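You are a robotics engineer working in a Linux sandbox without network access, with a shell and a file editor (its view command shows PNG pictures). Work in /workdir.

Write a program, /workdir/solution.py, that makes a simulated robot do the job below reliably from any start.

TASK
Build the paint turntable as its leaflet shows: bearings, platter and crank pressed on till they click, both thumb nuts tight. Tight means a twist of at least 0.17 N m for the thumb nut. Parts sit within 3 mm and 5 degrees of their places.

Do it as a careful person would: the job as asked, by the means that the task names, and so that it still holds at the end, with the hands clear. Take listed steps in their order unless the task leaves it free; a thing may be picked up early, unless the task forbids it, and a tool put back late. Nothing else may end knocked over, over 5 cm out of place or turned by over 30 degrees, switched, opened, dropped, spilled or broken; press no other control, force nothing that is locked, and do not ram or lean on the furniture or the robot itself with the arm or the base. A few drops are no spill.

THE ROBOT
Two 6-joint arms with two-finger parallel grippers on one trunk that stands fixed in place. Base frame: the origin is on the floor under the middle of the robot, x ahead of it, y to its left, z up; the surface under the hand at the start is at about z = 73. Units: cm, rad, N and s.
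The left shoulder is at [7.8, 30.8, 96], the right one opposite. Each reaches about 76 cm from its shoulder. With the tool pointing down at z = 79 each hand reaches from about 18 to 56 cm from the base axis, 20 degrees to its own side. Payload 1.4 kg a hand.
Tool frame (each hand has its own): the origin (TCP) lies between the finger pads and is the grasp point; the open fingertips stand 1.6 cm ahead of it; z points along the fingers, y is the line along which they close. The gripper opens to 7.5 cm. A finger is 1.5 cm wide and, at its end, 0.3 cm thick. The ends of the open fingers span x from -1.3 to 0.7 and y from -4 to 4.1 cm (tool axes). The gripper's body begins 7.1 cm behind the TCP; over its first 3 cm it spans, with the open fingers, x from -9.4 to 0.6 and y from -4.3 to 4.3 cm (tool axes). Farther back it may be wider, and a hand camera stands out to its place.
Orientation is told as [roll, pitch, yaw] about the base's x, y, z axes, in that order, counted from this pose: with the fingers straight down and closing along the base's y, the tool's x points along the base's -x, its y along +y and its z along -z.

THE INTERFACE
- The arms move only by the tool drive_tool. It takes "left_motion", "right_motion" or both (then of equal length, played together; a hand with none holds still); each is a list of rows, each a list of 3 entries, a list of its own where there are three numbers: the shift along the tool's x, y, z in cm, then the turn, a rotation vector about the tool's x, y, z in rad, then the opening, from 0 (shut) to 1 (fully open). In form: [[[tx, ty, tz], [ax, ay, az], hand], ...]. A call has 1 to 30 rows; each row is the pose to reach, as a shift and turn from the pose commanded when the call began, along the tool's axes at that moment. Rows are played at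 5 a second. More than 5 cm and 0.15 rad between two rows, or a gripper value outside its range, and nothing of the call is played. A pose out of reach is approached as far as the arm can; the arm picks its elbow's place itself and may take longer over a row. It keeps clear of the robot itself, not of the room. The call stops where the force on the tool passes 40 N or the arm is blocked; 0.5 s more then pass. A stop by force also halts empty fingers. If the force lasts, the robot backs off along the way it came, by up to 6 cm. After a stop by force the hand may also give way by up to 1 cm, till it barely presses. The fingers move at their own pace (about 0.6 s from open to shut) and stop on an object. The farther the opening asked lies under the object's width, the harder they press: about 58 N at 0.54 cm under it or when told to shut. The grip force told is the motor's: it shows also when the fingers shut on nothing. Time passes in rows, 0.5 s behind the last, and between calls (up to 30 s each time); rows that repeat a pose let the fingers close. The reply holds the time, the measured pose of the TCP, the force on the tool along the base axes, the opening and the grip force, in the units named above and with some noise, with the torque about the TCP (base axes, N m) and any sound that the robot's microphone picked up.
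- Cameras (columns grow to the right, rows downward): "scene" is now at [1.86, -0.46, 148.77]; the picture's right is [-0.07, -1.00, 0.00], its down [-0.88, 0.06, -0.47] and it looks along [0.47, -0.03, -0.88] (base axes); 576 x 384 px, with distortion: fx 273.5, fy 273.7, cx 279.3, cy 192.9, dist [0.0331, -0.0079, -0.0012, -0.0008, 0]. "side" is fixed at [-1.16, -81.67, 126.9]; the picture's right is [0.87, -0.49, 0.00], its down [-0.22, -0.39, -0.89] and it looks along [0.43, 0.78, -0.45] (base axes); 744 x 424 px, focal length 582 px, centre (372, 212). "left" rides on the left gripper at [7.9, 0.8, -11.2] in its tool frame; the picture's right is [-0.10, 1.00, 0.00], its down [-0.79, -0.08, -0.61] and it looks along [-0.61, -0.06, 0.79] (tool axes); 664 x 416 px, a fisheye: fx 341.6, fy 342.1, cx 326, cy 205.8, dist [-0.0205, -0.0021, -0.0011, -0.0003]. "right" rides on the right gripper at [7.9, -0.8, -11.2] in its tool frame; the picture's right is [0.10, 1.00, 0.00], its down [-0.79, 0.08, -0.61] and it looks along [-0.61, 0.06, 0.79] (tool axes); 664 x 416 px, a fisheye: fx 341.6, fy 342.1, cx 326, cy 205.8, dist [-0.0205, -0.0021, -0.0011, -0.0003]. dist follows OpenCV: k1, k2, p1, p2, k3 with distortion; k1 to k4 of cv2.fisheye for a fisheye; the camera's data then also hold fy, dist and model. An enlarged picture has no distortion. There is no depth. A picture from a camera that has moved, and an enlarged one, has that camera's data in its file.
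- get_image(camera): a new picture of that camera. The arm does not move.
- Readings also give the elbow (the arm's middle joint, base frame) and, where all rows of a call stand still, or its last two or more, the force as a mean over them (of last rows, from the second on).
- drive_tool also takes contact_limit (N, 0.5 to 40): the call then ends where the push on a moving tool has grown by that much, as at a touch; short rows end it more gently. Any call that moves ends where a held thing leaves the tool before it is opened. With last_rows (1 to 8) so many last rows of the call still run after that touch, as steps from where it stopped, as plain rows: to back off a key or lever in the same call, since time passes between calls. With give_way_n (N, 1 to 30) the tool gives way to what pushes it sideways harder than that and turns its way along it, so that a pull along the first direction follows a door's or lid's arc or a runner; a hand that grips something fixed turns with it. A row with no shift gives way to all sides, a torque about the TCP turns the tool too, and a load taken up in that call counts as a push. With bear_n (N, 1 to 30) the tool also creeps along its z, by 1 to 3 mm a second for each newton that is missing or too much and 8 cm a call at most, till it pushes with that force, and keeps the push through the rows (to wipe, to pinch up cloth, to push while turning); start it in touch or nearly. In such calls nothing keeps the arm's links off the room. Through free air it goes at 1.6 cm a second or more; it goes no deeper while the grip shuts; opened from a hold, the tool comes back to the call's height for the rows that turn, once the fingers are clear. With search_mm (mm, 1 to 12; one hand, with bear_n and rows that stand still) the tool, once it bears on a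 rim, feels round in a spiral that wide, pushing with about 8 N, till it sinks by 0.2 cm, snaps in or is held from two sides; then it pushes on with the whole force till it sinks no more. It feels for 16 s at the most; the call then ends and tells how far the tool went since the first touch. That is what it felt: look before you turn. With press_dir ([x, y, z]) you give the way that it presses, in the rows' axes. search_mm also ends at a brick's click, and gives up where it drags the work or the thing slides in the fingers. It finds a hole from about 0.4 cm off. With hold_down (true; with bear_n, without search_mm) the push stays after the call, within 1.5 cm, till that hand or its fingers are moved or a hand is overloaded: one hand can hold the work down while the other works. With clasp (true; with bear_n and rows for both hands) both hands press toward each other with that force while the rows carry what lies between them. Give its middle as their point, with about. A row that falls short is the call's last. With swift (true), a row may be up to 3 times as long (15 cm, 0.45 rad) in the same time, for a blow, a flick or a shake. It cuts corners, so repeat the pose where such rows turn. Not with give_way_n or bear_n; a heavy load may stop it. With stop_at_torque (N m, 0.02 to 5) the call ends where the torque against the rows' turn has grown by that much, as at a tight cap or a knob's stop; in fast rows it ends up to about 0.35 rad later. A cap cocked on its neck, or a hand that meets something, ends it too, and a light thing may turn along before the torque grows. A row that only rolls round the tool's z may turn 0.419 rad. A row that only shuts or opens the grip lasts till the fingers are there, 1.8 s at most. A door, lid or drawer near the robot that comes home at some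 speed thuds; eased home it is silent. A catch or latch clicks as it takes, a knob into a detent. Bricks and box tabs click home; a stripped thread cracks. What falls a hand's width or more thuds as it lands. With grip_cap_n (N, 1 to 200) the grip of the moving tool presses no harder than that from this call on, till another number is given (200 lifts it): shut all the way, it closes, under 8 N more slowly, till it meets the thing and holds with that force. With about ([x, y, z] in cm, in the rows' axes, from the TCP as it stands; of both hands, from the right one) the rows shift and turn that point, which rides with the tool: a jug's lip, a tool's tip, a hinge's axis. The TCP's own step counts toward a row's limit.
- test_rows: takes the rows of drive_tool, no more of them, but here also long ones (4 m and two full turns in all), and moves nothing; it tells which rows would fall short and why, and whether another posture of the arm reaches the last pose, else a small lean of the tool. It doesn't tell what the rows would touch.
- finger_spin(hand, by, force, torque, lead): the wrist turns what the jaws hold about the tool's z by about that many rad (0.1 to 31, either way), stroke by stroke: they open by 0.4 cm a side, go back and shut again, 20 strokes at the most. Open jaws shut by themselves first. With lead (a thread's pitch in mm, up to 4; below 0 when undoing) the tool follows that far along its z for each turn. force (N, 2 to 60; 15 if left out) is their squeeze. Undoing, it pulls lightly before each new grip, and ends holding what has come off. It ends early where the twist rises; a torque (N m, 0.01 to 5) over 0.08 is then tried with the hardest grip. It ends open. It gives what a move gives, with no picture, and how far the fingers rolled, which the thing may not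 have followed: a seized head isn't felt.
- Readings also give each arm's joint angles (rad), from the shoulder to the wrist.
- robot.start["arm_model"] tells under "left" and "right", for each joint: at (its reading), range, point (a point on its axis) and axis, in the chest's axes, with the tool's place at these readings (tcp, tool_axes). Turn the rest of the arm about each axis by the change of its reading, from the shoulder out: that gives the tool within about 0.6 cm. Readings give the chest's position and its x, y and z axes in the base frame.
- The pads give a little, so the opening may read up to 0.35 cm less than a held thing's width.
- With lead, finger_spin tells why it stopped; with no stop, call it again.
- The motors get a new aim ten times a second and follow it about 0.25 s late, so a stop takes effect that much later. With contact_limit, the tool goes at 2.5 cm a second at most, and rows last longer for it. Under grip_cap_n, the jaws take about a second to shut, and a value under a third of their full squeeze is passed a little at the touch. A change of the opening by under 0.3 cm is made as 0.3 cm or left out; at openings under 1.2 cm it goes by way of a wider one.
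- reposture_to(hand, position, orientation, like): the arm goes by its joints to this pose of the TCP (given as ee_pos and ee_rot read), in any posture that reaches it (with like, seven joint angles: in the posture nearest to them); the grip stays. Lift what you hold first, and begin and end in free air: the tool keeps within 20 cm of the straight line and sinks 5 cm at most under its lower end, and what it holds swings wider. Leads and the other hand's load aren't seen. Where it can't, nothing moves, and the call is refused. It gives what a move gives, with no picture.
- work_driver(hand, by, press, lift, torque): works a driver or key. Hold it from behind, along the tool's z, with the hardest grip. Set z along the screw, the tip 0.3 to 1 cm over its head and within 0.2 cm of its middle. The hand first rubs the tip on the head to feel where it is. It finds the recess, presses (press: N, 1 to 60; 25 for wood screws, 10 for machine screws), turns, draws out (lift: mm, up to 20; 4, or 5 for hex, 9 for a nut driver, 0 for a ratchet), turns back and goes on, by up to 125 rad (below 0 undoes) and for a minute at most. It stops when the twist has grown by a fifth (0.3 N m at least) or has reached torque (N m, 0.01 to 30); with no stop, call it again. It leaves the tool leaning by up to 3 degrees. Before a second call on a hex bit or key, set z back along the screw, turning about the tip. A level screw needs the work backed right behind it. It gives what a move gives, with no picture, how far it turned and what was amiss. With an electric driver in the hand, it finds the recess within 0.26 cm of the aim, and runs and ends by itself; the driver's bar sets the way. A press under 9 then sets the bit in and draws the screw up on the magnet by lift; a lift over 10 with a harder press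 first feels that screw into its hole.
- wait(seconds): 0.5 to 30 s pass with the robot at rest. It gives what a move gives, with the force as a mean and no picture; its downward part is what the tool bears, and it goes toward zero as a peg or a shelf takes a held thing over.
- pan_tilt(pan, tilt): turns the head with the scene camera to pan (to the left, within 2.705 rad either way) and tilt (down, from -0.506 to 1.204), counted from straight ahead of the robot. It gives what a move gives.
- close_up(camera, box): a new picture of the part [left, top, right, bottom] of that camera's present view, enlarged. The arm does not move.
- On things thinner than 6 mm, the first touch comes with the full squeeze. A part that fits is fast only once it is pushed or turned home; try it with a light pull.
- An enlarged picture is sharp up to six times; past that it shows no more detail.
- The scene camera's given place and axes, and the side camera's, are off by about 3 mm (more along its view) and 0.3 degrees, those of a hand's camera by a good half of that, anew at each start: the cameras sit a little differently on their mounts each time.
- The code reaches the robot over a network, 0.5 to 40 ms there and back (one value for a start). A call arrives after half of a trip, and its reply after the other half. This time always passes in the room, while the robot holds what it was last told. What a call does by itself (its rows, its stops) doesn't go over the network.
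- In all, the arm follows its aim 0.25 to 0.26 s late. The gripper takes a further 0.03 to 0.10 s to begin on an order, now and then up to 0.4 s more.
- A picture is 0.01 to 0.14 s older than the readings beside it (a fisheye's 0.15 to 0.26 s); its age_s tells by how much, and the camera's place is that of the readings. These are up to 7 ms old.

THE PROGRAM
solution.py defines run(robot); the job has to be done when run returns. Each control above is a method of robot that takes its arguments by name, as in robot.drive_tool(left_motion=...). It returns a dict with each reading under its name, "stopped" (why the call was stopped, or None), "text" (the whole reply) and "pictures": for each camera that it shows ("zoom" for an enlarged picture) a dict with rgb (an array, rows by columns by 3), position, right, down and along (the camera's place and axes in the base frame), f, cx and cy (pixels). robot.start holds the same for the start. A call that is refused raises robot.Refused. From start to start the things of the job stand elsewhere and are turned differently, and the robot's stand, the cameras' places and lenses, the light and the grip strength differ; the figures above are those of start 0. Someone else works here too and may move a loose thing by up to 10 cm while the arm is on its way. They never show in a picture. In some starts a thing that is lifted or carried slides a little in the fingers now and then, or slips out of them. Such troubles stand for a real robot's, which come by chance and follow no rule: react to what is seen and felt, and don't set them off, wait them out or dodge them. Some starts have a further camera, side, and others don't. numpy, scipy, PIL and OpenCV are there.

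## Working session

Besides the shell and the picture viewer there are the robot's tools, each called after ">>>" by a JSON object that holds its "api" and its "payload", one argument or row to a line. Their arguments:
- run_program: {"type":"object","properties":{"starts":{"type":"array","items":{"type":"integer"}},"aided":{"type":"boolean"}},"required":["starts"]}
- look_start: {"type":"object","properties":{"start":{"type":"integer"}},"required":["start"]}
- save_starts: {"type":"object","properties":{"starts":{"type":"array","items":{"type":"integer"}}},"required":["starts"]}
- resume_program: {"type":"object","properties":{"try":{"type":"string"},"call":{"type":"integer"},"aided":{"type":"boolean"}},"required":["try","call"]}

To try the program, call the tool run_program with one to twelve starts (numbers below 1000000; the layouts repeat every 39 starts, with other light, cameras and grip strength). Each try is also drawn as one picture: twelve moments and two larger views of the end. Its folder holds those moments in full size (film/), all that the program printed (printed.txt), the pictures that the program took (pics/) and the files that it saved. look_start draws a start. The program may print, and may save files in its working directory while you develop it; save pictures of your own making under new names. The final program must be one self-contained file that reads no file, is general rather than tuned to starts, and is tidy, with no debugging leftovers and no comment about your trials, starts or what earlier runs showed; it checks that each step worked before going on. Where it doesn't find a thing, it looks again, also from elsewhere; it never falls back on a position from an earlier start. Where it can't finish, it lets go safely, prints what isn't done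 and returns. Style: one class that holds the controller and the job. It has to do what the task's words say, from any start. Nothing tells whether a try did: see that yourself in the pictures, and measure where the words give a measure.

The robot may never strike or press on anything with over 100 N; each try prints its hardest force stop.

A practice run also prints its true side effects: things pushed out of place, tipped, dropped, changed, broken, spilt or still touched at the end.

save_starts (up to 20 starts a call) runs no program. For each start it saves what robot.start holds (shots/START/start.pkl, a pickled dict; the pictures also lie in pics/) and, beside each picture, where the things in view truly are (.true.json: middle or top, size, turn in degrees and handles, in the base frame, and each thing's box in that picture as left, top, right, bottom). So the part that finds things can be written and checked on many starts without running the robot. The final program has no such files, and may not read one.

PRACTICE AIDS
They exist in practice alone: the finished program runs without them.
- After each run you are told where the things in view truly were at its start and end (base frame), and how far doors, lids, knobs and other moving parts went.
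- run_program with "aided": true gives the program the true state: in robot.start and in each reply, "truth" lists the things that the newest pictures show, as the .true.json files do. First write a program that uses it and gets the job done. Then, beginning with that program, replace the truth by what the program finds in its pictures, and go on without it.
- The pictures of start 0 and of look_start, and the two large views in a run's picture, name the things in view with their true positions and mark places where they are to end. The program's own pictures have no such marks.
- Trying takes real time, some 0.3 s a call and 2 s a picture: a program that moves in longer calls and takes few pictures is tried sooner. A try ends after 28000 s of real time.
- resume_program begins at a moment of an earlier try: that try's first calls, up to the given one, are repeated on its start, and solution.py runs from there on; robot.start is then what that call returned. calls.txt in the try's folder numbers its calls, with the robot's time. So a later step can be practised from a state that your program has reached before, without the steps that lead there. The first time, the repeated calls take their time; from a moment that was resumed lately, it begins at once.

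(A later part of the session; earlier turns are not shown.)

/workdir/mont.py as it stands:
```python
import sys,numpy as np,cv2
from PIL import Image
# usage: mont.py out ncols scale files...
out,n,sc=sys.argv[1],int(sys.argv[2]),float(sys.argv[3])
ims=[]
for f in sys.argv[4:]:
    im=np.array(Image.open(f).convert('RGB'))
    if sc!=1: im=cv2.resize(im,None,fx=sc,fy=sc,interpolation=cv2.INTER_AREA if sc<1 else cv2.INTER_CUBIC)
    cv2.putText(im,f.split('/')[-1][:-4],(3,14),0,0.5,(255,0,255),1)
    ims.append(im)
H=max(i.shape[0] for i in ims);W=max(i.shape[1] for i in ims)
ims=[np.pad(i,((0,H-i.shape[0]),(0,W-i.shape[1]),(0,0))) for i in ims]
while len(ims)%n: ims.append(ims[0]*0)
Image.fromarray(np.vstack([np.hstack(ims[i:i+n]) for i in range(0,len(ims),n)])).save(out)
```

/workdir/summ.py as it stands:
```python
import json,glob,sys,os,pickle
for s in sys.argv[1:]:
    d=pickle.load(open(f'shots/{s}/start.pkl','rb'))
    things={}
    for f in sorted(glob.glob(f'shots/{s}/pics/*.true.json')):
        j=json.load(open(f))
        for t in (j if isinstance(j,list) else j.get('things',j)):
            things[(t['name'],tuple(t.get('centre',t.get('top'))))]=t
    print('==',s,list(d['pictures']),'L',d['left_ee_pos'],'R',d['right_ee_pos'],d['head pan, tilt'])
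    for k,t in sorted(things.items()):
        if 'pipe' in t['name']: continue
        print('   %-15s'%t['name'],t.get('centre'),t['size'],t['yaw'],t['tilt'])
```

```bash
cd /workdir && cat src/40_planning.py src/50_control.py
```

```text
# ---------------------------------------------------------------- room for the hand

MARGINS = np.array([0, 0.25, 0.5, 0.75, 1.0, 1.5, 2.0, 3.0])
HOVER = 5.5
TIPS = np.array([[x, y, 1.6] for x in (-0.55, 0.62) for y in (-0.5, 0.5)])


def raised(heights, things):
    """A height map with the (pose, pieces) of things added."""
    heights = heights.copy()
    for place, pieces in things:
        for piece in pieces:
            corners = apply(place, piece)
            cells = cv2.convexHull(np.round((corners[:, 1::-1] - GRID_ORIGIN[::-1]) / CELL * 16).astype(np.int32))
            mask = cv2.fillConvexPoly(np.zeros(GRID_SHAPE, np.uint8), cells, 1, cv2.LINE_8, 4) > 0
            heights[mask] = np.maximum(heights[mask], corners[:, 2].max() - TABLE)
    return heights


def widened(heights):
    """A height map grown by each of the margins; the bare table does not count."""
    heights = np.where(heights > 0, heights, -9).astype(np.float32)
    return np.dstack([cv2.dilate(heights, disc(margin / CELL)) for margin in MARGINS])


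def gaps(obstacles, tools, points):
    """For each tool pose, the distance of each of the hand's points from the obstacles, and its height."""
    points = np.einsum('nij,pj->npi', tools[:, :3, :3], points).astype(np.float32) + tools[:, None, :3, 3]
    heights = points[..., 2] - TABLE
    cells = np.clip(np.round((points[..., :2] - GRID_ORIGIN) / CELL).astype(int), 0, np.array(GRID_SHAPE) - 1)
    near = heights < obstacles[cells[..., 0], cells[..., 1], -1] + MARGINS[-1]
    above = np.maximum(heights[near][:, None] - obstacles[cells[near][:, 0], cells[near][:, 1]], 0)
    distances = np.full(heights.shape, MARGINS[-1])
    distances[near] = np.minimum(np.hypot(above, MARGINS).min(1), MARGINS[-1])
    return distances, heights


def platform_gaps(arm, angles, points):
    """For each set of readings, how much more room the hand has from the robot's platform than the robot demands."""
    tools = forward(arm, angles)[0]
    beyond = (np.einsum('nij,pj->npi', tools[:, :3, :3], points) + tools[:, None, :3, 3] - arm.origin)[..., ::2] - PLATFORM_EDGE
    return (norm(np.maximum(beyond, 0), axis=2) + np.minimum(beyond.max(2), 0) - np.where(points[:, 0] > 2, 1.1, 1.7)).min(1)


def off_table(tools, width):
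    """Tool poses raised as far as needed to keep the fingertips off the table."""
    tools = np.array(tools).reshape(-1, 4, 4)
    lowest = (tools[:, 2, :3] @ (TIPS * [1, width, 1]).T).min(1) + tools[:, 2, 3]
    tools[:, 2, 3] += np.maximum(TABLE + 0.22 - lowest, 0)
    return tools


def rate(arm, tools, opening, obstacles):
    """The cost of each tool pose (infinite if the arm can't take it and rise from it) and its joint angles."""
    costs, angles = np.full(len(tools), np.inf), np.zeros((len(tools), 6))
    wrists = tools[:, :3, 3] - 24 * tools[:, :3, 2] - 4.4 * tools[:, :3, 0]
    chosen = np.flatnonzero((tools[:, 2, 2] < -0.3) & (norm(wrists[:, :2] - arm.points[0, :2], axis=1) < 58))
    if len(chosen):
        angles[chosen], room = solve_joints(arm, tools[chosen], offset=arm.offset)
        chosen, room = chosen[room > 0.05], room[room > 0.05]
    if len(chosen):
        above, room_above = solve_joints(arm, pose(HOVER * UP) @ tools[chosen], angles[chosen], arm.offset)
        points = hand_points(opening)
        spare = np.minimum(platform_gaps(arm, angles[chosen], points[::3]), platform_gaps(arm, above, points[::3]))
        room = np.minimum(np.minimum(room, room_above + 0.03), 0.05 + spare / 5)
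        distances, heights = gaps(obstacles, tools[chosen], points)
        distances = np.where(points[:, 2] < 0.6, np.minimum(distances, np.maximum(heights, 0)), distances)
        costs[chosen] = (0.5 * np.exp(-distances / 0.22).sum(1) + 6 * np.exp(-distances.min(1) / 0.3)
                         + 40 * (distances.min(1) < 0.1) + 4 * np.exp(-room / 0.08) + np.where(room > 0.05, 0, np.inf)
                         + 4 * np.exp((0.5 - above[:, 2]) / 0.2))
    return costs, angles


def grip_pose(kind, place, heading, tilt):
    """The tool's pose in a part's frame, with the pads on the part and the fingertips no lower than it allows."""
    drop = max((TIPS - PAD) @ [np.sin(tilt), 0, np.cos(tilt)])
    return tool_pose((place, 0, kind.hold.floor + drop), heading, tilt) @ pose(-PAD)


def grips(kind, tilts):
    """All grips of a part as poses in its frame, with their places and tilts."""
    headings = kind.hold.headings or np.arange(24) * 15 * DEG
    choices = np.array([(place, heading, tilt) for place in kind.hold.places for heading in headings for tilt in tilts])
    return np.array([grip_pose(kind, *choice) for choice in choices]), choices


TILTS = np.array([-25, -16, -8, 0, 8, 16, 24, 32, 40, 46]) * DEG


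def squared(kind, grip):
    """A part's pose in the tool's frame once the closing pads have centred it and turned it flat against them."""
    if kind.hold.headings:
        across = grip[:3, np.abs(grip[1, :2]).argmax()]
        across = across * np.sign(across[1])
    else:
        across = np.array([0, 1, 0]) - grip[1, 2] * grip[:3, 2]
    pivot = apply(grip, [kind.hold.places[0], 0, kind.hold.floor + 0.45])
    return pose(pivot * [1, 0, 1], np.cross(across / norm(across), [0, 1, 0])) @ pose(-pivot) @ grip


class Setback(Exception):
    """A step did not work and may be tried again."""


class Builder:
    """Controls both arms and carries out the job."""

    def __init__(self, robot):
        self.robot = robot
        self.arms = [make_arm(name, robot.start) for name in ('right', 'left')]
        self.take_readings(robot.start)
        self.lenses = robot.start['pictures']
        for arm in self.arms:
            arm.mount = inv(self.tool_of(arm)) @ camera_of(self.lenses[arm.name])
        self.base, self.parts, self.clutter, self.bare = None, [], None, None

    # ------------------------------------------------------------ moving

    def take_readings(self, reply):
        self.reply = reply
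        for arm in self.arms:
            turn = Rotation.from_euler('xyz', reply[arm.name + '_ee_rot']) * Rotation.from_rotvec((0, np.pi, 0))
            tool = pose(reply[arm.name + '_ee_pos'] + arm.origin, turn.as_rotvec())
            arm.read = solve_joints(arm, tool, np.array(reply[arm.name + '_joint angles'])[JOINTS])[0][0]
            arm.width = reply[arm.name + '_grip_width']

    def tool_of(self, arm):
        """Where the tool truly is, by the readings and the calibration."""
        return forward(arm, arm.read + arm.offset)[0]

    def speeds_of(self, arm, point):
        """How a point that rides with the tool shifts and turns with each joint."""
        tool, jacobian = forward(arm, arm.read + arm.offset)
        jacobian[:3] += np.cross(jacobian[3:], point - tool[:3, 3], axis=0)
        return jacobian

    def play(self, arm, aims, opening=None, **options):
        """Commands the joint angles of each row in turn."""
        if opening is not None:
            arm.opening = float(np.clip(opening, 0, 7.5))
        for first in range(0, len(aims), 30):
            chunk = np.array(aims[first:first + 30])
            steps = [twist(step) for step in inv(forward(arm, arm.aim)[0]) @ forward(arm, chunk)[0]]
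            rows = [[step[:3].tolist(), step[3:].tolist(), arm.opening / 7.5] for step in steps]
            self.take_readings(self.robot.drive_tool(**{arm.name + '_motion': rows}, **options))
            if self.reply['stopped'] or 'out of reach' in self.reply['text']:
                arm.aim = arm.read.copy()
                raise Setback(f"the {arm.name} arm stopped: {self.reply['stopped'] or 'out of reach'}")
            arm.aim = chunk[-1]

    def paced(self, arm, aims, speed):
        """Rows from the present aim through these aims, easing in and out, with the tool no faster than speed."""
        aims = np.array([arm.aim, *aims])
        tools = forward(arm, aims)[0]
        shifts = norm(np.diff(tools[:, :3, 3], axis=0), axis=1)
        turns = Rotation.from_matrix(tools[1:, :3, :3] @ tools[:-1, :3, :3].transpose(0, 2, 1)).magnitude()
        swings = np.abs(np.diff(aims, axis=0))[:, :5].max(1)
        cost = np.max([shifts / (0.2 * speed), turns / 0.125, swings / (0.009 * speed)], 0)
        cost = np.r_[0, np.cumsum(cost + 1e-9)]
        count = int(cost[-1] + 1) + (cost[-1] > 1.5)
        steps = np.minimum(1, np.minimum(np.arange(1, count + 1), np.arange(count, 0, -1)) / 2)
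        marks = np.cumsum(steps) / steps.sum() * cost[-1]
        return list(np.array([np.interp(marks, cost, joint) for joint in aims.T]).T)

    def follow(self, arm, path, speed, opening=None, free=True):
        """Takes the joints along a path, aiming ahead by what friction and sag hold back; in free air it learns these."""
        way = np.sign(np.gradient(path, axis=0)) * (np.ptp(path, axis=0) > 0.15 * DEG)
        aims = path + arm.sag + way * arm.friction
        self.play(arm, self.paced(arm, aims, speed) + [aims[-1]], opening)
        if free:
            miss = np.clip(path[-1] - arm.read, -DEG, DEG) * (np.abs(path[-1] - path[len(path) // 2]) > 0.5 * DEG)
            arm.sag += 0.4 * miss
            arm.friction += 0.12 * miss * way[-1]

    def path_through(self, arm, tools):
        path, room = solve_joints(arm, tools, arm.read, arm.offset)
        if room[1:].min() < -0.03:
            raise Setback(f'a pose lies beyond the {arm.name} arm')
        return path

    def glide(self, arm, tool, speed=8.0, opening=None, free=True):
        """Moves the tool along a straight line."""
        self.follow(arm, self.path_through(arm, between(self.tool_of(arm), tool, 7)), speed, opening, free)

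    def rise(self, arm, height=HOVER, speed=10.0):
        self.glide(arm, lifted(self.tool_of(arm), height), speed, free=False)

    def settle(self, arm):
        """Waits till the arm stands still."""
        for _ in range(4):
            before = self.tool_of(arm)
            self.take_readings(self.robot.wait(seconds=0.5))
            if norm((self.tool_of(arm) - before)[:3, 3]) < 0.1:
                return

    def relax(self, arm, opening=None, rows=1):
        """Aims at where the arm is, so that it presses on nothing."""
        self.play(arm, self.paced(arm, [arm.read + arm.sag], 12) + [arm.read + arm.sag] * rows, opening)

    def obstacles(self, without=()):
        things = [(part.place, part.kind.bulk) for part in [self.base, *self.parts]
                  if part and not any(part is other for other in [*without, *(arm.held for arm in self.arms)])]
        return widened(raised(self.clutter, things))

    def travel(self, arm, goal, opening=None):
        """Goes by the joints to a pose, arching over what stands in between; the other arm makes room first."""
        for other in self.arms:
            if other is not arm and np.abs(other.read - PARK).max() > 0.1 and goal is not PARK:
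                self.travel(other, PARK)
        shares = np.linspace(0, 1, 31)[:, None]
        path = straight = arm.read + shares * (goal - arm.read)
        if self.clutter is not None:
            points, obstacles, best = hand_points(max(arm.width, opening or 0)), self.obstacles(), -np.inf
            if arm.held:
                points = np.vstack([points, apply(arm.grip, skin(arm.held.kind.bulk, 1.0))])
            for lift, fold in ((0, 0), (0.06, 0), (0.12, 0.03), (0.2, 0.05), (0.2, 0.2), (0.32, 0.1), (0.45, 0.3)):
                arch = straight + np.sin(np.pi * shares) ** 0.6 * [0, -lift, fold, 0, 0, 0]
                distances, heights = gaps(obstacles, forward(arm, arch + arm.offset)[0], points)
                room = np.minimum(np.minimum(distances, heights - 1).min(1), 2.5 + 3 * platform_gaps(arm, arch, points))
                spare = (room - np.minimum(2.5, np.minimum(room[0] + 8 * shares, room[-1] + 8 - 8 * shares)[:, 0]))[1:-1].min()
                if spare > best + 0.05:
                    path, best = arch, spare
                if spare > -0.1:
                    break
        self.follow(arm, path, 20, opening)

    def nudge(self, arm, point, target, turn=None, lever=1, tolerance=0.03):
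        """Brings a point of the tool over a target by short pulses of the wrist, which its friction turns into fine steps.

        Over means on the arc along which the shoulder alone lowers it. turn is a wanted turn about the vertical,
        which counts as a shift at the end of lever.
        """
        first, joints = self.tool_of(arm), [3, 4] if turn is None else [3, 4, 5]
        wanted = before = None
        for _ in range(8):
            tool = self.tool_of(arm)
            now = apply(tool, point)
            speeds = self.speeds_of(arm, now)
            onto_level = np.c_[np.eye(2), -speeds[:2, 1] / speeds[2, 1]]
            error, effect = onto_level @ (target - now), onto_level @ speeds[:3, joints]
            if turn is not None:
                error = np.r_[error, lever * (turn - twist(tool @ inv(first))[5])]
                effect = np.vstack([effect, lever * speeds[5, joints]])
            if wanted is not None:
                gone = np.linalg.solve(effect, before - error)
                arm.breakaway[joints] += np.clip(np.sign(wanted) * (wanted - gone), -0.15 * DEG, 0.15 * DEG) * (wanted != 0)
                arm.breakaway = np.clip(arm.breakaway, arm.friction, arm.friction + 1.2 * DEG)
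            if norm(error) < tolerance:
                return
            wanted, before = np.linalg.solve(effect, error), error
            wanted *= np.abs(wanted) * norm(effect, axis=0) > 0.4 * tolerance
            pulse, centre = np.zeros(6), arm.read + arm.sag
            pulse[joints] = np.sign(wanted) * (arm.breakaway[joints] + np.minimum(np.abs(wanted) / 0.45, 2.2 * DEG))
            lead_in = self.paced(arm, [centre], 12) if np.abs(arm.aim - centre)[:3].max() > 0.4 * DEG else []
            self.play(arm, lead_in + [centre + pulse, centre + np.pad(wanted, (3, 3 - len(joints)))])

    def pushing(self, arm, point, force):
        """The aim with which the arm, staying where it is, pushes down at a point with this force."""
        deflection = -force * self.speeds_of(arm, point)[2] / STIFFNESS
        return arm.read + arm.sag + deflection + np.clip(deflection, -arm.friction, arm.friction)

    def lower(self, arm, depth, force=0.0):
        """Lowers the tool by the shoulder alone, which leaves the wrist as it was set."""
        speeds = self.speeds_of(arm, self.tool_of(arm)[:3, 3])[2, 1]
        aim = arm.read + arm.sag
        aim[1] += np.sign(-speeds) * arm.friction[1] - depth / speeds - force * speeds / STIFFNESS[1]
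        self.play(arm, self.paced(arm, [aim], 3) + [aim])

    # ------------------------------------------------------------ looking

    def look(self, arm, point, radius):
        """An enlarged picture from the hand's camera of what lies within radius of a point."""
        self.settle(arm)
        lens, camera = self.lenses[arm.name], self.tool_of(arm) @ arm.mount
        ray = apply(inv(camera), point)
        middle = [lens['cx'], lens['cy']] + lens['f'] * np.arctan2(norm(ray[:2]), ray[2]) * ray[:2] / norm(ray[:2])
        size = np.array(lens['rgb'].shape[1::-1])
        half = int(np.clip(lens['f'] * np.arctan2(radius, norm(ray)), 56, 195))
        middle = np.clip(middle, half, size - half).astype(int)
        reply = self.robot.close_up(camera=arm.name, box=[int(edge) for edge in (*(middle - half), *(middle + half))])
        return make_view(reply['pictures']['zoom'], camera)

    def in_the_way(self, arm, view, part):
        """The fingers, and the other parts that stand between the camera and a part."""
        middle, camera = apply(part.place, part.kind.middle), view.camera[:3, 3]
        nearer = [other for other in self.parts if other is not part and other.seat is None and other is not arm.held
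                  and (apply(other.place, other.kind.middle) - middle) @ (camera - middle) > 0
                  and norm(other.place[:3, 3] - middle) < 8]
        return [(self.tool_of(arm), fingers(arm.width))] + [(other.place, other.kind.bulk) for other in nearer]

    def fitted(self, *kinds):
        return [part for part in self.parts if part.seat is not None and any(part.kind is kind for kind in kinds or KIT)]

    def assembly(self, gears=()):
        """The patches of the base, its bearings and sleeves and these of its gears, with what may hide them."""
        def solids(parts):
            return [apply(part.seat, piece) for part in parts for piece in part.kind.bulk]

        patches = [patch(each.pieces, each.tone, each.behind + solids(self.fitted())) for each in BASE.patches]
        for part in self.fitted(BEARING, SLEEVE) + list(gears):
            others = [other for other in self.fitted() if other is not part and other.kind is not BEARING]
            patches += [patch([apply(part.seat, piece) for piece in each.pieces], each.tone, POSTS + solids(others))
                        for each in part.kind.patches[:2]]
        return patches

    def set_base(self, place):
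        self.base.place = level(place)
        self.base.place[2, 3] = TABLE + 1.6
        for part in self.parts:
            if part.seat is not None:
                part.place = self.base.place @ part.seat

    def scene_view(self, pan, tilt):
        """A sharp picture of the table from the head, with both arms out of the way."""
        for arm in self.arms:
            if np.abs(arm.read - PARK).max() > 0.1:
                self.travel(arm, PARK)
        self.take_readings(self.robot.pan_tilt(pan=pan, tilt=tilt))
        x, y = int(self.lenses['scene']['cx']), int(self.lenses['scene']['cy'])
        boxes = [[x + left, y + top, x + left + 150, y + top + 100] for top in (-97, -3) for left in (-210, -75, 60)]
        return mosaic([self.robot.close_up(camera='scene', box=box)['pictures']['zoom'] for box in boxes])

    def survey(self, pan=-0.12, tilt=1.04):
        """Finds the base, the loose parts and the clutter anew."""
        view = self.scene_view(pan, tilt)
        tones, wanted = against_table(view), list(KIT)
        self.parts = [part for part in self.parts if part.seat is not None or any(part is arm.held for arm in self.arms)]
        for part in self.parts:
            wanted.pop([kind is part.kind for kind in wanted].index(True))
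        if self.base:
            wanted.pop(0)
        known = [(part.place, part.kind.bulk) for part in [self.base, *self.parts] if part]
        for part in find_kit(view, tones, wanted, known):
            known.append((part.place, part.kind.bulk))
            part.seat = None
            if part.kind is BASE:
                self.base = part
                self.set_base(part.place)
            else:
                self.parts.append(part)
        self.clutter, self.bare = clutter_map(view, tones, known)

    def calibrate(self, arm):
        """Finds the camera's seat from the fingers, and the joints' offsets from several views of the base."""
        centre, obstacles, seen = self.base.place[:3, 3], self.obstacles(), []
        bearing = np.arctan2(*(centre - arm.points[0])[1::-1])
        ray, prior = np.array([-np.sin(0.35), 0, np.cos(0.35)]), self.base.place
        for swing, tip in ((0, 0), (-0.8, 0.15), (0, 0.55), (0.8, 0.15)):
            choices = np.array([(distance, tilt, share) for distance in (25, 29, 34, 40, 48)
                                for tilt in np.arange(6) * 0.15 for share in (1, 0.6, 0.3)])
            tools = np.array([tool_pose(centre, bearing + swing * share, tilt) @ pose(-arm.mount[:3, 3] - distance * ray)
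                              for distance, tilt, share in choices])
            angles, room = solve_joints(arm, tools, offset=arm.offset)
            distances, heights = gaps(obstacles, tools, hand_points(7.5))
            costs = choices[:, 0] / 10 + 2 * np.abs(choices[:, 1] - tip) - 2 * choices[:, 2]
            costs[(room < 0.1) | (heights.min(1) < 8.5) | (distances.min(1) < 3)] = np.inf
            if np.isinf(costs.min()):
                continue
            self.travel(arm, angles[costs.argmin()], 7.5)
            tool = self.tool_of(arm)
            if not seen:
                match = fit(self.look(arm, tool[:3, 3], 5.5), [tool], [patch(fingers(arm.width), DARK)], 0.6,
                            [0.2, 0.2, 0.2, 0.003, 0.003, 0.003])
                if match.score > 0.35:
                    arm.mount = inv(match.place) @ tool @ arm.mount
            view = self.look(arm, centre, 14)
            turns = (0,) if seen else (0, -0.05, 0.05, -0.1, 0.1)
            match = fit(view, [self.base.place @ spin(turn) for turn in turns], self.assembly(), 4,
                        [2, 2, 2, 0.06, 0.06, 0.06], [(tool, fingers(arm.width))])
            if match.score > 0.4:
                seen.append((arm.read.copy(), inv(tool) @ match.place))
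                arm.offset, place = joint_offsets(arm, seen, prior)
                self.set_base(place)
        if len(seen) < 2:
            raise Setback(f'the {arm.name} camera does not find the base')
        arm.origin += prior[:3, 3] - place[:3, 3]
        self.set_base(pose(prior[:3, 3] - place[:3, 3]) @ place)
        arm.calibrated = True
```

```bash
cd /workdir && cat src/60_handling.py src/70_fitting.py src/75_nuts.py dev/x3.py
```

```text
    # ------------------------------------------------------------ choosing grips

    def opening_for(self, kind):
        return min(kind.hold.width + 1.8, 7.5)

    def pick_options(self, part, arm, tilts):
        """The grips of a part where it lies: poses in the world, choices, costs and joint angles."""
        kind = part.kind
        holds, choices = grips(kind, tilts)
        opening = self.opening_for(kind)
        tools = off_table((part.place if kind.hold.headings else swung(part.place)) @ holds, opening)
        costs, angles = rate(arm, tools, opening, self.obstacles([part]))
        return SimpleNamespace(tools=tools, holds=holds, choices=choices, costs=costs + np.abs(choices[:, 0]) * (kind is COVER),
                               angles=angles)

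    def place_costs(self, part, arm, goal, pick, obstacles):
        """For each grip, the cost of the best way to hold the part at its goal."""
        kind = part.kind
        width = kind.hold.width + 1
        if kind is COVER:
            return rate(arm, lifted(goal, 0.3) @ pick.holds, width, obstacles)[0]
        tilts = np.unique(pick.choices[:, 2])
        holds = np.array([spin(turn) @ grip_pose(kind, kind.hold.places[0], (kind.hold.headings or [0])[0], tilt)
                          for tilt in tilts for turn in np.arange(24) * 15 * DEG])
        costs = rate(arm, lifted(goal, 0.3) @ holds, width, obstacles)[0].reshape(len(tilts), -1).min(1)
        return costs[np.searchsorted(tilts, pick.choices[:, 2])]

    def plan(self, part, goal, arms):
        """The cheapest arm and grip that take a part straight to its goal."""
        best, obstacles = None, self.obstacles([part])
        for arm in arms:
            pick = self.pick_options(part, arm, TILTS)
            if np.isfinite(pick.costs.min()):
                costs = pick.costs + self.place_costs(part, arm, goal, pick, obstacles) + (pick.choices[:, 2] / 0.3) ** 2
                costs += 0.3 * norm(pick.angles - arm.read, axis=1) + 2 * (not arm.calibrated)
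                k = costs.argmin()
                if best is None or costs[k] < best.cost:
                    best = SimpleNamespace(arm=arm, cost=costs[k], tool=pick.tools[k], choice=pick.choices[k])
        return best

    # ------------------------------------------------------------ picking up

    def see_part(self, arm, part, reach):
        """Measures a loose part with the hand's camera. Returns whether it is there."""
        kind = part.kind
        middle = apply(part.place, kind.middle)
        view = self.look(arm, middle, norm(np.ptp(kind.corners, axis=0)) / 2 + reach)
        guesses = [part.place]
        if kind in GEARS and reach > 1:
            guesses += [part.place @ spin(kind.period * share) for share in (1 / 3, 2 / 3)]
        tip = 0.1 if kind in GEARS + [CRANK] or lean(part.place) > 0.1 else 0.02
        spread = [0.7, 0.7, 0.5 if kind in GEARS + [CRANK] else 0.2, tip, tip, 0.1]
        match = fit(view, guesses, kind.patches, reach, spread, self.in_the_way(arm, view, part))
        if match.score > 0.3:
            part.place = match.place
        return match.score > 0.3

    def see_grip(self, arm, view, slack):
        """Measures how the held part sits in the hand; slack, up to 1, is how much of a slide to allow for."""
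        tool, kind = self.tool_of(arm), arm.held.kind
        spread = np.array([0.3, 0.1, 0.3, 0.005, 0.05, 0.01] if kind is COVER else [0.3, 0.3, 0.3, 0.06, 0.06, 0.08])
        match = fit(view, [tool @ arm.grip], kind.patches, 0.4 + 0.6 * slack, slack * spread, [(tool, fingers(arm.width))])
        if match.score < 0.2:
            raise Setback(f'the {kind.name} is not seen in the hand')
        arm.grip = inv(tool) @ match.place

    def check_hold(self, arm):
        if abs(arm.width - arm.held.kind.hold.width) > 0.45:
            raise Setback(f'the {arm.held.kind.name} is not in the fingers')

    def pick(self, arm, part, tool):
        """Takes a part with the tool at this pose, corrected by what the hand's camera shows on the way."""
        kind, opening = part.kind, self.opening_for(part.kind)
        frame = (lambda: part.place) if kind.hold.headings else (lambda: swung(part.place))
        hold = inv(frame()) @ tool
        self.travel(arm, solve_joints(arm, lifted(tool, HOVER), offset=arm.offset)[0][0], opening)
        for reach, height in ((2.5, 1.6), (0.6, 0)):
            if not self.see_part(arm, part, reach):
                raise Setback(f'the {kind.name} is not where it was')
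            tool = off_table(frame() @ hold, opening)[0]
            if norm((tool - self.tool_of(arm))[:2, 3]) > 0.5:
                self.glide(arm, pose((*(tool - self.tool_of(arm))[:2, 3], 0)) @ self.tool_of(arm))
            self.glide(arm, lifted(tool, height), 5)
        miss = apply(tool, PAD) - apply(self.tool_of(arm), PAD)
        if norm(miss[:2]) > 0.12 or miss[2] < -0.1:
            self.nudge(arm, PAD, apply(tool, PAD), tolerance=0.08)
            miss = apply(tool, PAD) - apply(self.tool_of(arm), PAD)
            if miss[2] < -0.1:
                self.lower(arm, -miss[2])
        self.relax(arm, 0, 3)
        arm.held, arm.grip = part, inv(self.tool_of(arm)) @ part.place
        self.check_hold(arm)
        arm.grip = squared(kind, arm.grip)
        self.rise(arm)
        self.check_hold(arm)
        middle = apply(self.tool_of(arm) @ arm.grip, kind.middle)
        self.see_grip(arm, self.look(arm, middle, norm(np.ptp(kind.corners, axis=0)) / 2 + 0.4), 1)

    def let_go(self, arm, spare=1.0):
        self.relax(arm)
        self.relax(arm, arm.width + spare, 2)
        part, arm.held = arm.held, None
        part.place = self.tool_of(arm) @ arm.grip

    # ------------------------------------------------------------ putting in place

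    def see_base(self, arm, view, guess, reach, spread):
        """Measures the base, and how the gears on it are turned."""
        tool = self.tool_of(arm)
        blockers = [(tool, fingers(arm.width))] + ([(tool @ arm.grip, arm.held.kind.bulk)] if arm.held else [])
        match, gears = fit(view, [guess], self.assembly(), reach, spread, blockers), []
        for gear in [] if self.fitted(COVER) else self.fitted(*GEARS):
            if norm(gear.place[:2, 3] - tool[:2, 3]) > 9:
                continue
            turns = [match.place @ gear.seat @ spin(gear.kind.period * share) for share in (0, 0.25, 0.5, 0.75)]
            teeth = fit(view, turns, gear.kind.patches, 0.4, [0.2, 0.2, 0.05, 0.01, 0.01, 0.1], blockers)
            if teeth.score > 0.3 and teeth.count > 50:
                gear.seat = pose(gear.seat[:3, 3]) @ spin(heading(inv(match.place) @ teeth.place))
                gears.append(gear)
        if gears:
            match = fit(view, [match.place], self.assembly(gears), 0.4, spread, blockers)
        if match.score < 0.25:
            raise Setback('the base is not where it was')
        self.set_base(match.place)
        return match.place

    def look_at_work(self, arm):
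        return self.look(arm, apply(self.tool_of(arm), PAD + [1.5, 0, 1]), 12 if arm.held and arm.held.kind is COVER else 7.5)

    def observe(self, arm, base, roughly=False):
        """Measures the held part and the base in one picture. Returns the base's pose and the part's pose on it."""
        self.check_hold(arm)
        view = self.look_at_work(arm)
        self.see_grip(arm, view, 0.6 if roughly else 0.2)
        reach, spread = (1.5, [0.5, 0.5, 0.3, 0.01, 0.01, 0.02]) if roughly else (0.5, [0.12, 0.12, 0.1, 0.005, 0.005, 0.005])
        base = self.see_base(arm, view, base, reach, spread)
        return base, inv(base) @ self.tool_of(arm) @ arm.grip

    def carry_to(self, arm, step):
        """Brings the held part over its seat, turned as suits the arm and its camera best."""
        kind = step.kind
        turns = [0] if kind is COVER else np.arange(36) * 10 * DEG
        tools = np.array([self.base.place @ step.seat @ spin(turn) @ inv(arm.grip) for turn in turns])
        costs, angles = rate(arm, pose(0.3 * UP) @ tools, kind.hold.width + 1, self.obstacles())
        over = pose((step.entry + 2.3 - step.seat[2, 3]) * UP) @ tools
        costs[solve_joints(arm, over, angles, arm.offset)[1] < 0.03] = np.inf
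        k = np.argmin(costs + 0.2 * norm(angles - arm.read, axis=1) + 1.5 * (tools[:, :3, 1] @ self.base.place[:3, 1]) ** 2)
        if np.isinf(costs[k]):
            raise Setback(f'the {kind.name} does not reach its place in this grip')
        self.travel(arm, solve_joints(arm, over[k], angles[k], arm.offset)[0][0])

    def come_beside(self, arm, step):
        """Sets a held gear down beside its neighbour with a tooth facing a gap, so that they can mesh sideways."""
        kind, base = step.kind, self.base.place
        neighbour, = self.fitted(GEARS[GEARS.index(kind) - 1])
        beside = np.array([step.seat[0, 3] + 0.55, 0, step.entry + 0.18])
        for attempt in range(5):
            base, local = self.observe(arm, base, attempt == 0)
            turn = wrap((0.5 - heading(neighbour.seat) / neighbour.kind.period) * kind.period - heading(local), kind.period)
            if (np.abs(local[:3, 3] - beside) < [0.3, 0.15, 0.15]).all() and abs(turn) < 0.06:
                return
            if local[2, 3] > 1.4:
                self.glide(arm, base @ pose(beside + 0.7 * UP) @ spin(heading(local) + turn) @ inv(arm.grip), 4)
            self.glide(arm, base @ pose(beside) @ spin(heading(local) + turn) @ inv(arm.grip), 3, free=False)

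    def line_up(self, arm, step):
        """Sets the held part just over the mouth of its seat, by the camera. Returns what was seen there last."""
        kind, base = step.kind, self.base.place
        gap = 0.12 if kind in GEARS[1:] else 0.55 if kind is COVER else 0.35
        for attempt in range(8):
            base, local = self.observe(arm, base, attempt == 0 and kind not in GEARS[1:])
            now, turn = base @ local, wrap(-heading(local)) if kind is COVER else None
            mouth = base @ pose((step.seat[0, 3], 0, step.entry)) @ spin(heading(local) + (turn or 0))
            arc = self.speeds_of(arm, now[:3, 3])[:3, 1]
            arc /= arc[2]
            above = now[2, 3] - mouth[2, 3]
            miss, turn_miss = norm(mouth[:3, 3] + above * arc - now[:3, 3]), 9 * abs(turn or 0)
            if above < -0.1 and miss < 0.25 and kind in GEARS[1:]:
                break
            if abs(above - gap - 0.1) > 0.3 or miss > 0.45 or turn_miss > 0.3 or lean(local) > (0.02 if kind is COVER else 0.04):
                self.glide(arm, pose(gap * arc) @ mouth @ inv(arm.grip), 4)
                turn = turn and wrap(heading(mouth) - heading(self.tool_of(arm) @ arm.grip))
            elif max(miss, turn_miss) < 0.05 + 0.008 * attempt:
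                break
            self.nudge(arm, arm.grip[:3, 3], mouth[:3, 3], turn, 9)
        return base, inv(base) @ self.tool_of(arm) @ arm.grip

    def heard(self, sound):
        return sound in self.reply['text']

    def sink(self, arm, base, step, height):
        """Takes the held part down along its seat's axis."""
        now = inv(base) @ self.tool_of(arm) @ arm.grip
        goal = base @ pose((step.seat[0, 3], 0, height)) @ spin(0 if step.kind is COVER else heading(now))
        self.glide(arm, goal @ inv(arm.grip), 3, free=False)

    def wiggle(self, arm):
        """Circles the wrist ever wider while the held part bears on a rim, till it drops."""
        top, centre, turns = self.tool_of(arm)[2, 3], arm.aim, np.arange(10) * np.pi / 4
        for radius in (1.4, 2.0, 2.7, 3.4, 4.2):
            self.play(arm, [centre + np.r_[0, 0, 0, np.cos(turn), np.sin(turn), 0] * radius * DEG for turn in turns] + [centre])
            log('wiggle', radius, 'sunk', round(top - self.tool_of(arm)[2, 3], 2), self.tool_of(arm)[:3, 3], self.reply[arm.name + '_wrist_force'])
            if self.tool_of(arm)[2, 3] < top - 0.2:
                return

    def enter(self, arm, step):
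        """Starts the held part on its seat. Returns the base's pose and the part's pose on it."""
        for _ in range(5):
            if step.kind in GEARS[1:]:
                self.come_beside(arm, step)
            base, local = self.line_up(arm, step)
            self.lower(arm, max(local[2, 3] - step.entry + 0.1, 0), 1.0)
            for wiggled in (False, True):
                if wiggled:
                    self.wiggle(arm)
                self.sink(arm, base, step, step.entry - 0.75)
                base, local = self.observe(arm, base)
                if local[2, 3] < step.entry - 0.35:
                    return base, local
            self.rise(arm, 1.2, 4)
        raise Setback(f'the {step.kind.name} does not go on')

    def push(self, arm, point, force):
        aim = self.pushing(arm, apply(self.tool_of(arm), point), force)
        self.play(arm, self.paced(arm, [aim], 5) + [aim, aim])

    def push_home(self, arm, point):
        """Presses harder and harder through a point of the tool until something clicks."""
        for force in (9, 15, 21, 27, 33):
            self.push(arm, point, force)
            if self.heard('snap'):
                break
        clicked = self.heard('snap')
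        self.relax(arm)
        self.relax(arm)
        return clicked

    def press_bearing(self, arm, part):
        """Presses a bearing that lies in its pocket, with a fingertip on either side of its bore."""
        tool = self.tool_of(arm)
        tip = np.array([np.clip(0.04 - 12 * tool[2, 0], -0.52, 0.6), 0, 1.6])
        for _ in range(3):
            self.glide(arm, pose(apply(part.place, [0, 0, 1.5]) - apply(tool, tip)) @ tool, 5)
            self.relax(arm, 1.6)
            base = self.see_base(arm, self.look_at_work(arm), self.base.place, 0.6, [0.2, 0.2, 0.2, 0.01, 0.01, 0.01])
            top = apply(base @ part.seat, [0, 0, 0.9])
            arc = self.speeds_of(arm, top)[:3, 1]
            self.glide(arm, pose(top + 0.35 * arc / arc[2] - apply(tool, tip)) @ tool, 4)
            self.nudge(arm, tip, top, tolerance=0.06)
            self.lower(arm, (apply(self.tool_of(arm), tip) - top)[2] + 0.05, 3)
            if self.push_home(arm, tip):
                return
        raise Setback('the bearing does not click')

    # ------------------------------------------------------------ the thumb nuts

    def plan_strokes(self, part, arms):
        """The arm and the grips, in clockwise order, with which a nut is turned best."""
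        obstacles, best = self.obstacles([part]), None
        for arm in arms:
            for tilt in TILTS[2:]:
                holds = np.array([grip_pose(NUT, 0, -k * 7.5 * DEG, tilt) for k in range(48)])
                costs, angles = rate(arm, self.base.place @ part.seat @ holds, NUT.hold.width + 1.4, obstacles)
                for count in (17, 13, 9, 7, 5):
                    runs = (np.arange(48)[:, None] + np.arange(count)) % 48
                    totals = costs[runs].max(1) + 60 / count + (tilt / 0.25) ** 2 + 2 * np.abs(angles[runs, 5].mean(1))
                    totals[np.abs(np.diff(angles[runs], axis=1)).max((1, 2)) > 0.4] = np.inf
                    k = totals.argmin()
                    if totals[k] < (best.cost if best else np.inf):
                        best = SimpleNamespace(arm=arm, cost=totals[k], holds=holds[runs[k]], angles=angles[runs[k]])
        return best

    def stroke(self, arm, path, opening, force=0.0, **options):
        """Shuts or opens the fingers and then turns the hand along a path while it bears down with a force."""
        tools, jacobians = forward(arm, path + arm.offset)
        way = np.sign(np.gradient(path, axis=0)) * (np.ptp(path, axis=0) > 0.15 * DEG)
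        aims = path + arm.sag + way * arm.friction - force * jacobians[:, 2] / STIFFNESS
        self.play(arm, [arm.aim] + self.paced(arm, aims, 14), opening, **options)

    def see_nut(self, arm, part):
        """Measures the base and how high a nut sits on its stud."""
        view = self.look_at_work(arm)
        base = self.see_base(arm, view, self.base.place, 0.8, [0.3, 0.3, 0.2, 0.01, 0.01, 0.03])
        match = fit(view, [base @ part.seat], NUT.patches, 0.5, [0.03, 0.03, 0.4, 0.03, 0.03, 0.01],
                    [(self.tool_of(arm), fingers(arm.width))])
        if match.score < 0.3:
            raise Setback('the thumb nut is not on its stud')
        part.seat = pose((part.seat[0, 3], 0, (inv(base) @ match.place)[2, 3]))
        return base
def run(robot):
    b = Builder(_Robot(robot)); b.survey()
    for arm in b.arms[::-1]: b.calibrate(arm)
    checkpoint(b)
    try:
      for step in [mkstep(BEARING, x, -0.5, -0.07) for x in POCKETS] + [mkstep(k, x, -0.5, 0.22) for k, x in zip(GEARS, POCKETS)] + [mkstep(SLEEVE, x, 0, 3.8) for x in STUDS] + [mkstep(COVER, 0, 2.0, 3.95)]:
        arm, part = fetch0(b, step); checkpoint(b)
        if step.kind is BEARING:
            base, local = b.line_up(arm, step); b.lower(arm, local[2, 3] + 0.2, 1)
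        else:
            base, local = b.enter(arm, step); b.sink(arm, base, step, step.seat[2, 3] - 0.1)
        check(b, arm, base, step)
        b.let_go(arm); part.seat = step.seat; b.set_base(b.base.place)
        if step.kind is BEARING: b.rise(arm, 1.2); b.press_bearing(arm, part)
        b.rise(arm); checkpoint(b)
    except Setback as e: print(e)
```

```bash
cd /workdir && ls runs/034_start12 | head -40; python mont.py pics/m.png 3 0.5 runs/034_start12/s*.jpg; python summ.py 12; ls runs | tail -20
```

```text
calls.txt
film
film.png
log.txt
pics
printed.txt
s384.jpg
s388.jpg
s396.jpg
s412.jpg
s420.jpg
solution.py
v342.jpg
v342.pkl
v346.jpg
v346.pkl
v355.jpg
v355.pkl
v359.jpg
v359.pkl
v365.jpg
v365.pkl
v375.jpg
v375.pkl
v380.jpg
v380.pkl
v383.jpg
v383.pkl
v387.jpg
v387.pkl
v395.jpg
v395.pkl
v399.jpg
v399.pkl
v402.jpg
v402.pkl
v405.jpg
v405.pkl
v408.jpg
v408.pkl
== 12 ['scene', 'right', 'left', 'side'] L [36.97, 45.55, 94.89] R [33.23, -21.22, 94.84] [-0.36, 1.169]
   ball bearing    [21.2, -2.5, 73.4] [2.6, 2.6, 0.8] -124.0 0
   ball bearing    [21.7, 7.3, 73.4] [2.6, 2.6, 0.8] -113.0 0
   ball bearing    [33.9, 11.6, 73.4] [2.6, 2.6, 0.8] 151.0 0
   blue gear       [52.0, -9.0, 76.0] [5.6, 5.5, 4.7] -90.0 0
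   clear cover     [26.9, -8.5, 74.6] [21.3, 3.2, 0.8] -89.0 0
   green gear      [37.5, -27.9, 75.3] [3.2, 3.1, 4.7] 158.0 0
   red crank       [46.1, 2.3, 73.9] [4.5, 2.0, 3.0] -174.0 90
   spacer sleeve   [51.9, 18.3, 74.0] [1.6, 1.6, 2.0] 34.0 0
   spacer sleeve   [59.4, 4.9, 74.0] [1.6, 1.6, 2.0] -28.0 0
   thumb nut       [28.0, 10.8, 73.7] [2.4, 2.4, 1.4] 15.0 0
   thumb nut       [43.5, -17.4, 73.7] [2.4, 2.4, 1.4] 87.0 0
   turntable base  [36.6, -10.3, 75.8] [22.5, 6.0, 5.5] -84.0 0
   white platter   [46.8, 10.8, 74.0] [5.6, 5.6, 2.1] 134.0 0
   yellow gear     [47.4, -27.5, 74.7] [4.4, 4.4, 3.3] -9.0 0
016_start8
016_start9
017_start12
018_start12
019_start12
020_start12
021_start12
022_start12
023_start12
024_start12
025_start12
026_start12
027_start12
028_start12
029_start12
030_start12
031_start12
032_start12
033_start12
034_start12
```

View /workdir/pics/m.png

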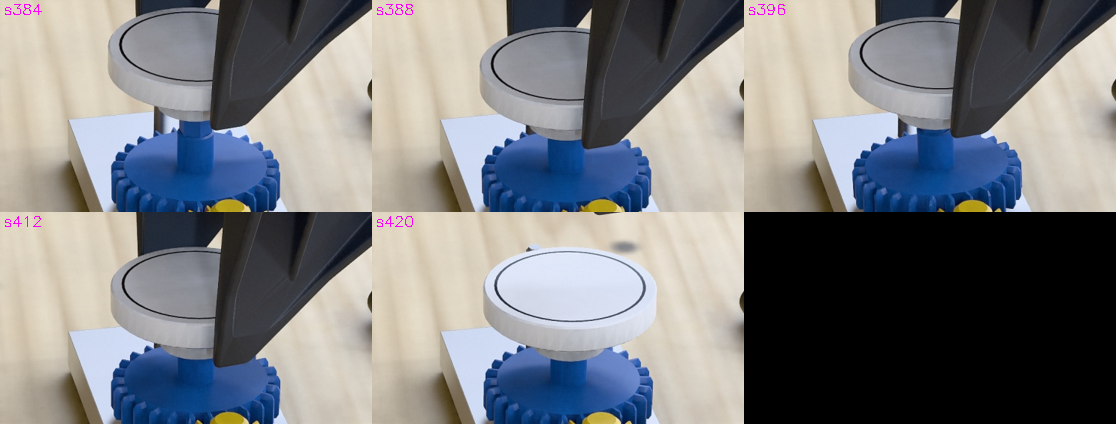

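View /workdir/start0/pics/000_scene.png

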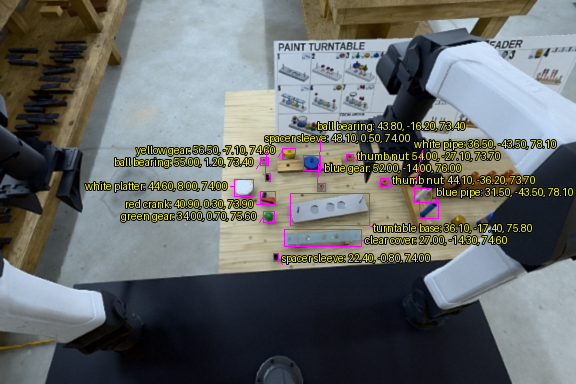

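```bash
cd /workdir
cat dev/load.py; cat dev/t7.py; cat summ2.py | head -20; python - <<'E'
from summ2 import things_of
E
for s in 0 3 4 16 21 26; do python summ.py $s | grep "==\|gear\|bearing\|cover\|base" | sed 's/  */ /g'; done; ls runs/030_start12/v5*.jpg
```

```text
import glob,pickle,time,sys,os
for _f in sorted(glob.glob('/workdir/src/*.py')): exec(compile(open(_f).read(),_f,'exec')) if os.path.basename(_f)<'50' else None
exec(compile(''.join(open(_f).read() for _f in sorted(glob.glob('/workdir/src/[5-9]*.py'))),'cls','exec'))
sys.path.insert(0,'/workdir')
from summ2 import things_of
np.set_printoptions(precision=2,suppress=True,linewidth=170)
def dec(p):
    p=dict(p); p['rgb']=cv2.imdecode(p['png'],1); return p
def rec_of(s): return pickle.load(open(sorted(glob.glob(f'/workdir/runs/01[5-9]_start{s}/rec.pkl'))[-1],'rb'))
def gam(im): return (255*(np.clip(im,0,255)/255)**.8).astype(np.uint8)
def dots(im,u,col=(255,0,255),r=10):
    for p in u:
        if np.abs(p).max()<5000: cv2.circle(im,tuple(np.round(p*16).astype(int)),r,col,-1,cv2.LINE_AA,4)
    return im
def crop(view,place,patches,size=360,hidden=None,text='',grow=1.3):
    u=pixels(view,outline(view,place,patches)[0])
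    if len(u)==0: u=np.array([[0,0],view.image.shape[1::-1]])
    c=(u.min(0)+u.max(0))/2; s=(u.max(0)-u.min(0)).max()*grow+10; sc=size/s
    M=np.array([[sc,0,size/2-c[0]*sc],[0,sc,size/2-c[1]*sc]])
    im=cv2.warpAffine(gam(view.image),M,(size,size),flags=cv2.INTER_CUBIC)
    u=pixels(view,outline(view,place,patches,hidden)[0]); dots(im,u*sc+M[:,2],r=8)
    for i,t in enumerate(text.split('\n')): cv2.putText(im,t,(3,13+14*i),0,.42,(0,0,0),3);cv2.putText(im,t,(3,13+14*i),0,.42,(255,255,0),1)
    return im
def sheet(ims,n,out='/workdir/pics/m.png'):
    ims=list(ims); H=max(i.shape[0] for i in ims);W=max(i.shape[1] for i in ims)
    ims=[np.pad(i,((0,H-i.shape[0]),(0,W-i.shape[1]),(0,0))) for i in ims]
    while len(ims)%n: ims.append(ims[0]*0)
    cv2.imwrite(out,np.vstack([np.hstack(ims[i:i+n]) for i in range(0,len(ims),n)])[...,::-1])
exec(open('/workdir/dev/load.py').read())
NAME={'base':'turntable base','cover':'clear cover','bearing':'ball bearing','sleeve':'spacer sleeve','platter':'white platter','crank':'red crank'}
ims=[]
for s in map(int,sys.argv[1:]):
    v=mosaic([dec(p) for p in rec_of(s)['tiles']]); t0=time.time(); c=against_table(v); T=things_of(s);  o=f'{s}:'
    found=find_kit(v,c,KIT,[])
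    for m in found:
            k=m.kind;tt=[t for t in T if t['name']==NAME.get(k.name,k.name)]
            p=apply(m.place,k.middle); t=min(tt,key=lambda t:norm(p[:2]-t['centre'][:2])); d=norm(p[:2]-t['centre'][:2])
            ok=d<1.3 and abs(lean(m.place)/DEG-t['tilt'])<8 and (k not in(BASE,COVER) or abs(wrap(heading(m.place)-t['yaw']*DEG))<.05)
            o+=f' {k.name[:2]}{m.score*100:.0f}'+('' if ok else 'X' if d>3 else f"?({d:.1f},{lean(m.place)/DEG:.0f}/{t['tilt']},y{wrap(heading(m.place)-t['yaw']*DEG)/DEG:.0f})")
    h,bare=clutter_map(v,c,[(m.place,m.kind.pieces) for m in found])
    im=gam(from_above(v,v.image,0))//2; im[bare]+=30; im[h>1.3]=im[h>1.3]//2+np.uint8([0,120,0]); im[h>2]=(220,220,0);im[h>6]=(255,0,0);im[h>20]=(0,0,200)
    ims.append(im[::-1,::-1][50:290,130:440])
    print(o,len(found),f'{time.time()-t0:.0f}s',flush=True)
sheet(ims,5)
import json,glob,sys,os,pickle
import numpy as np
def things_of(s):
    things={}
    for f in sorted(glob.glob(f'shots/{s}/pics/*.true.json')):
        j=json.load(open(f))
        for t in j['things']:
            things[(t['name'],tuple(t.get('centre',t.get('top'))))]=t
    return [t for k,t in sorted(things.items())]
if __name__=='__main__':
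  for s in range(40):
    d=pickle.load(open(f'shots/{s}/start.pkl','rb'))
    T=things_of(s)
    def g(n): return [t for t in T if t['name']==n]
    o=f"{s:2d} side={'side' in d['pictures']:d} "
    for n,a in [('turntable base','B'),('clear cover','C'),('blue gear','b'),('yellow gear','y'),('green gear','g'),('red crank','k'),('white platter','p')]:
        for t in g(n):
            c=t['centre']
            o+=f"{a}({c[0]:.0f},{c[1]:.0f},{c[2]:.1f}"+(f",y{t['yaw']:.0f}" if a in 'BC' else '')+(f",t{t['tilt']}" if t['tilt'] else '')+") "
    odd=[(t['name'],t['centre'],t['tilt']) for t in T if t['name'] in('ball bearing','thumb nut','spacer sleeve') and (t['tilt'] or t['foot_top_z'][0]!=73.0)]
== 0 ['scene', 'right', 'left', 'side'] L [28.89, 42.19, 97.94] R [30.98, -24.37, 99.58] [-0.072, 1.075]
 ball bearing [34.6, 0.5, 73.4] [2.6, 2.6, 0.8] -21.0 0
 ball bearing [43.8, -16.2, 73.4] [2.6, 2.6, 0.8] 126.0 0
 ball bearing [55.0, 1.2, 73.4] [2.6, 2.6, 0.8] -111.0 0
 blue gear [52.0, -14.0, 76.0] [5.6, 5.5, 4.7] -90.0 0
 clear cover [27.0, -14.3, 74.6] [21.3, 3.2, 0.8] -90.0 0
 green gear [34.0, 0.7, 75.6] [3.2, 3.1, 4.7] -62.0 18
 turntable base [36.1, -17.4, 75.8] [22.5, 6.0, 5.5] -84.0 0
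 yellow gear [56.5, -7.1, 74.6] [4.4, 4.4, 3.3] -90.0 29
== 3 ['scene', 'right', 'left', 'side'] L [28.02, 43.32, 97.12] R [33.14, -21.25, 94.83] [-0.138, 1.056]
 ball bearing [33.0, -0.5, 73.4] [2.6, 2.6, 0.8] 152.0 0
 ball bearing [56.4, -7.1, 73.4] [2.6, 2.6, 0.8] -139.0 0
 ball bearing [65.0, 2.5, 73.4] [2.6, 2.6, 0.8] -13.0 0
 blue gear [58.2, -7.2, 75.5] [5.6, 5.5, 4.7] -128.0 8
 clear cover [37.0, -14.3, 74.6] [21.3, 3.2, 0.8] -90.0 0
 green gear [57.2, 1.9, 75.3] [3.2, 3.1, 4.7] -126.0 0
 turntable base [46.4, -12.9, 75.8] [22.5, 6.0, 5.5] -88.0 0
 yellow gear [29.2, -22.1, 74.7] [4.4, 4.4, 3.3] -61.0 0
== 4 ['scene', 'right', 'left', 'side'] L [29.81, 15.32, 99.06] R [35.25, -17.5, 94.86] [-0.089, 1.035]
 ball bearing [33.6, 9.9, 73.4] [2.6, 2.6, 0.8] 33.0 0
 ball bearing [45.9, 12.6, 73.4] [2.6, 2.6, 0.8] 96.0 0
 ball bearing [60.8, 5.9, 73.4] [2.6, 2.6, 0.8] -120.0 0
 blue gear [58.4, -6.6, 75.3] [5.6, 5.5, 4.7] 89.0 22
 clear cover [37.1, -8.9, 74.6] [21.3, 3.2, 0.8] -88.0 0
 green gear [45.0, 12.2, 76.1] [3.2, 3.1, 4.7] -119.0 0
 turntable base [50.6, -8.6, 75.8] [22.5, 6.0, 5.5] -87.0 0
 yellow gear [40.4, 6.1, 74.7] [4.4, 4.4, 3.3] 84.0 0
== 16 ['scene', 'right', 'left', 'side'] L [34.06, 19.73, 94.82] R [30.98, -12.03, 94.88] [0.295, 1.033]
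 ball bearing [34.8, 24.3, 73.4] [2.6, 2.6, 0.8] 116.0 0
 ball bearing [54.4, 20.7, 73.4] [2.6, 2.6, 0.8] -56.0 0
 ball bearing [56.4, 9.9, 73.4] [2.6, 2.6, 0.8] -175.0 0
 blue gear [34.8, 24.3, 75.4] [5.6, 5.5, 4.7] 102.0 0
 clear cover [37.0, 0.7, 74.6] [21.3, 3.2, 0.8] -90.0 0
 green gear [66.3, -5.0, 75.3] [3.2, 3.1, 4.7] -136.0 0
 turntable base [47.8, 0.4, 75.8] [22.5, 6.0, 5.5] -90.0 0
 yellow gear [47.6, 21.6, 74.7] [4.4, 4.4, 3.3] 153.0 0
== 21 ['scene', 'right', 'left', 'side'] L [25.58, 8.86, 101.45] R [31.32, -11.0, 97.16] [0.033, 1.073]
 ball bearing [26.6, 7.1, 73.4] [2.6, 2.6, 0.8] 79.0 0
 ball bearing [37.4, -1.1, 73.4] [2.6, 2.6, 0.8] -146.0 0
 ball bearing [57.8, 6.0, 73.4] [2.6, 2.6, 0.8] -113.0 0
 blue gear [62.1, -35.5, 75.3] [5.6, 5.5, 4.7] 152.0 0
 clear cover [32.0, -9.3, 74.6] [21.3, 3.2, 0.8] -90.0 0
 green gear [34.1, 5.1, 74.3] [3.2, 3.1, 4.7] 48.0 113
 turntable base [46.6, -5.8, 75.8] [22.5, 6.0, 5.5] -107.0 0
 yellow gear [51.6, -31.6, 74.7] [4.4, 4.4, 3.3] -174.0 0
== 26 ['scene', 'right', 'left', 'side'] L [26.99, 45.02, 96.94] R [28.88, -16.47, 99.43] [-0.225, 1.147]
 ball bearing [37.4, 15.9, 73.4] [2.6, 2.6, 0.8] 156.0 0
 ball bearing [44.3, 3.0, 73.4] [2.6, 2.6, 0.8] 13.0 0
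 ball bearing [49.2, 9.0, 73.4] [2.6, 2.6, 0.8] -126.0 0
 blue gear [40.6, -20.2, 75.3] [5.6, 5.5, 4.7] 177.0 0
 clear cover [27.0, -4.3, 74.6] [21.3, 3.2, 0.8] -90.0 0
 green gear [38.2, -27.0, 75.3] [3.2, 3.1, 4.7] -79.0 0
 turntable base [37.0, -0.3, 75.8] [22.5, 6.0, 5.5] 89.0 0
 yellow gear [50.1, 16.8, 74.7] [4.4, 4.4, 3.3] -168.0 0
runs/030_start12/v505.jpg
runs/030_start12/v509.jpg
runs/030_start12/v512.jpg
runs/030_start12/v518.jpg
runs/030_start12/v522.jpg
runs/030_start12/v525.jpg
```

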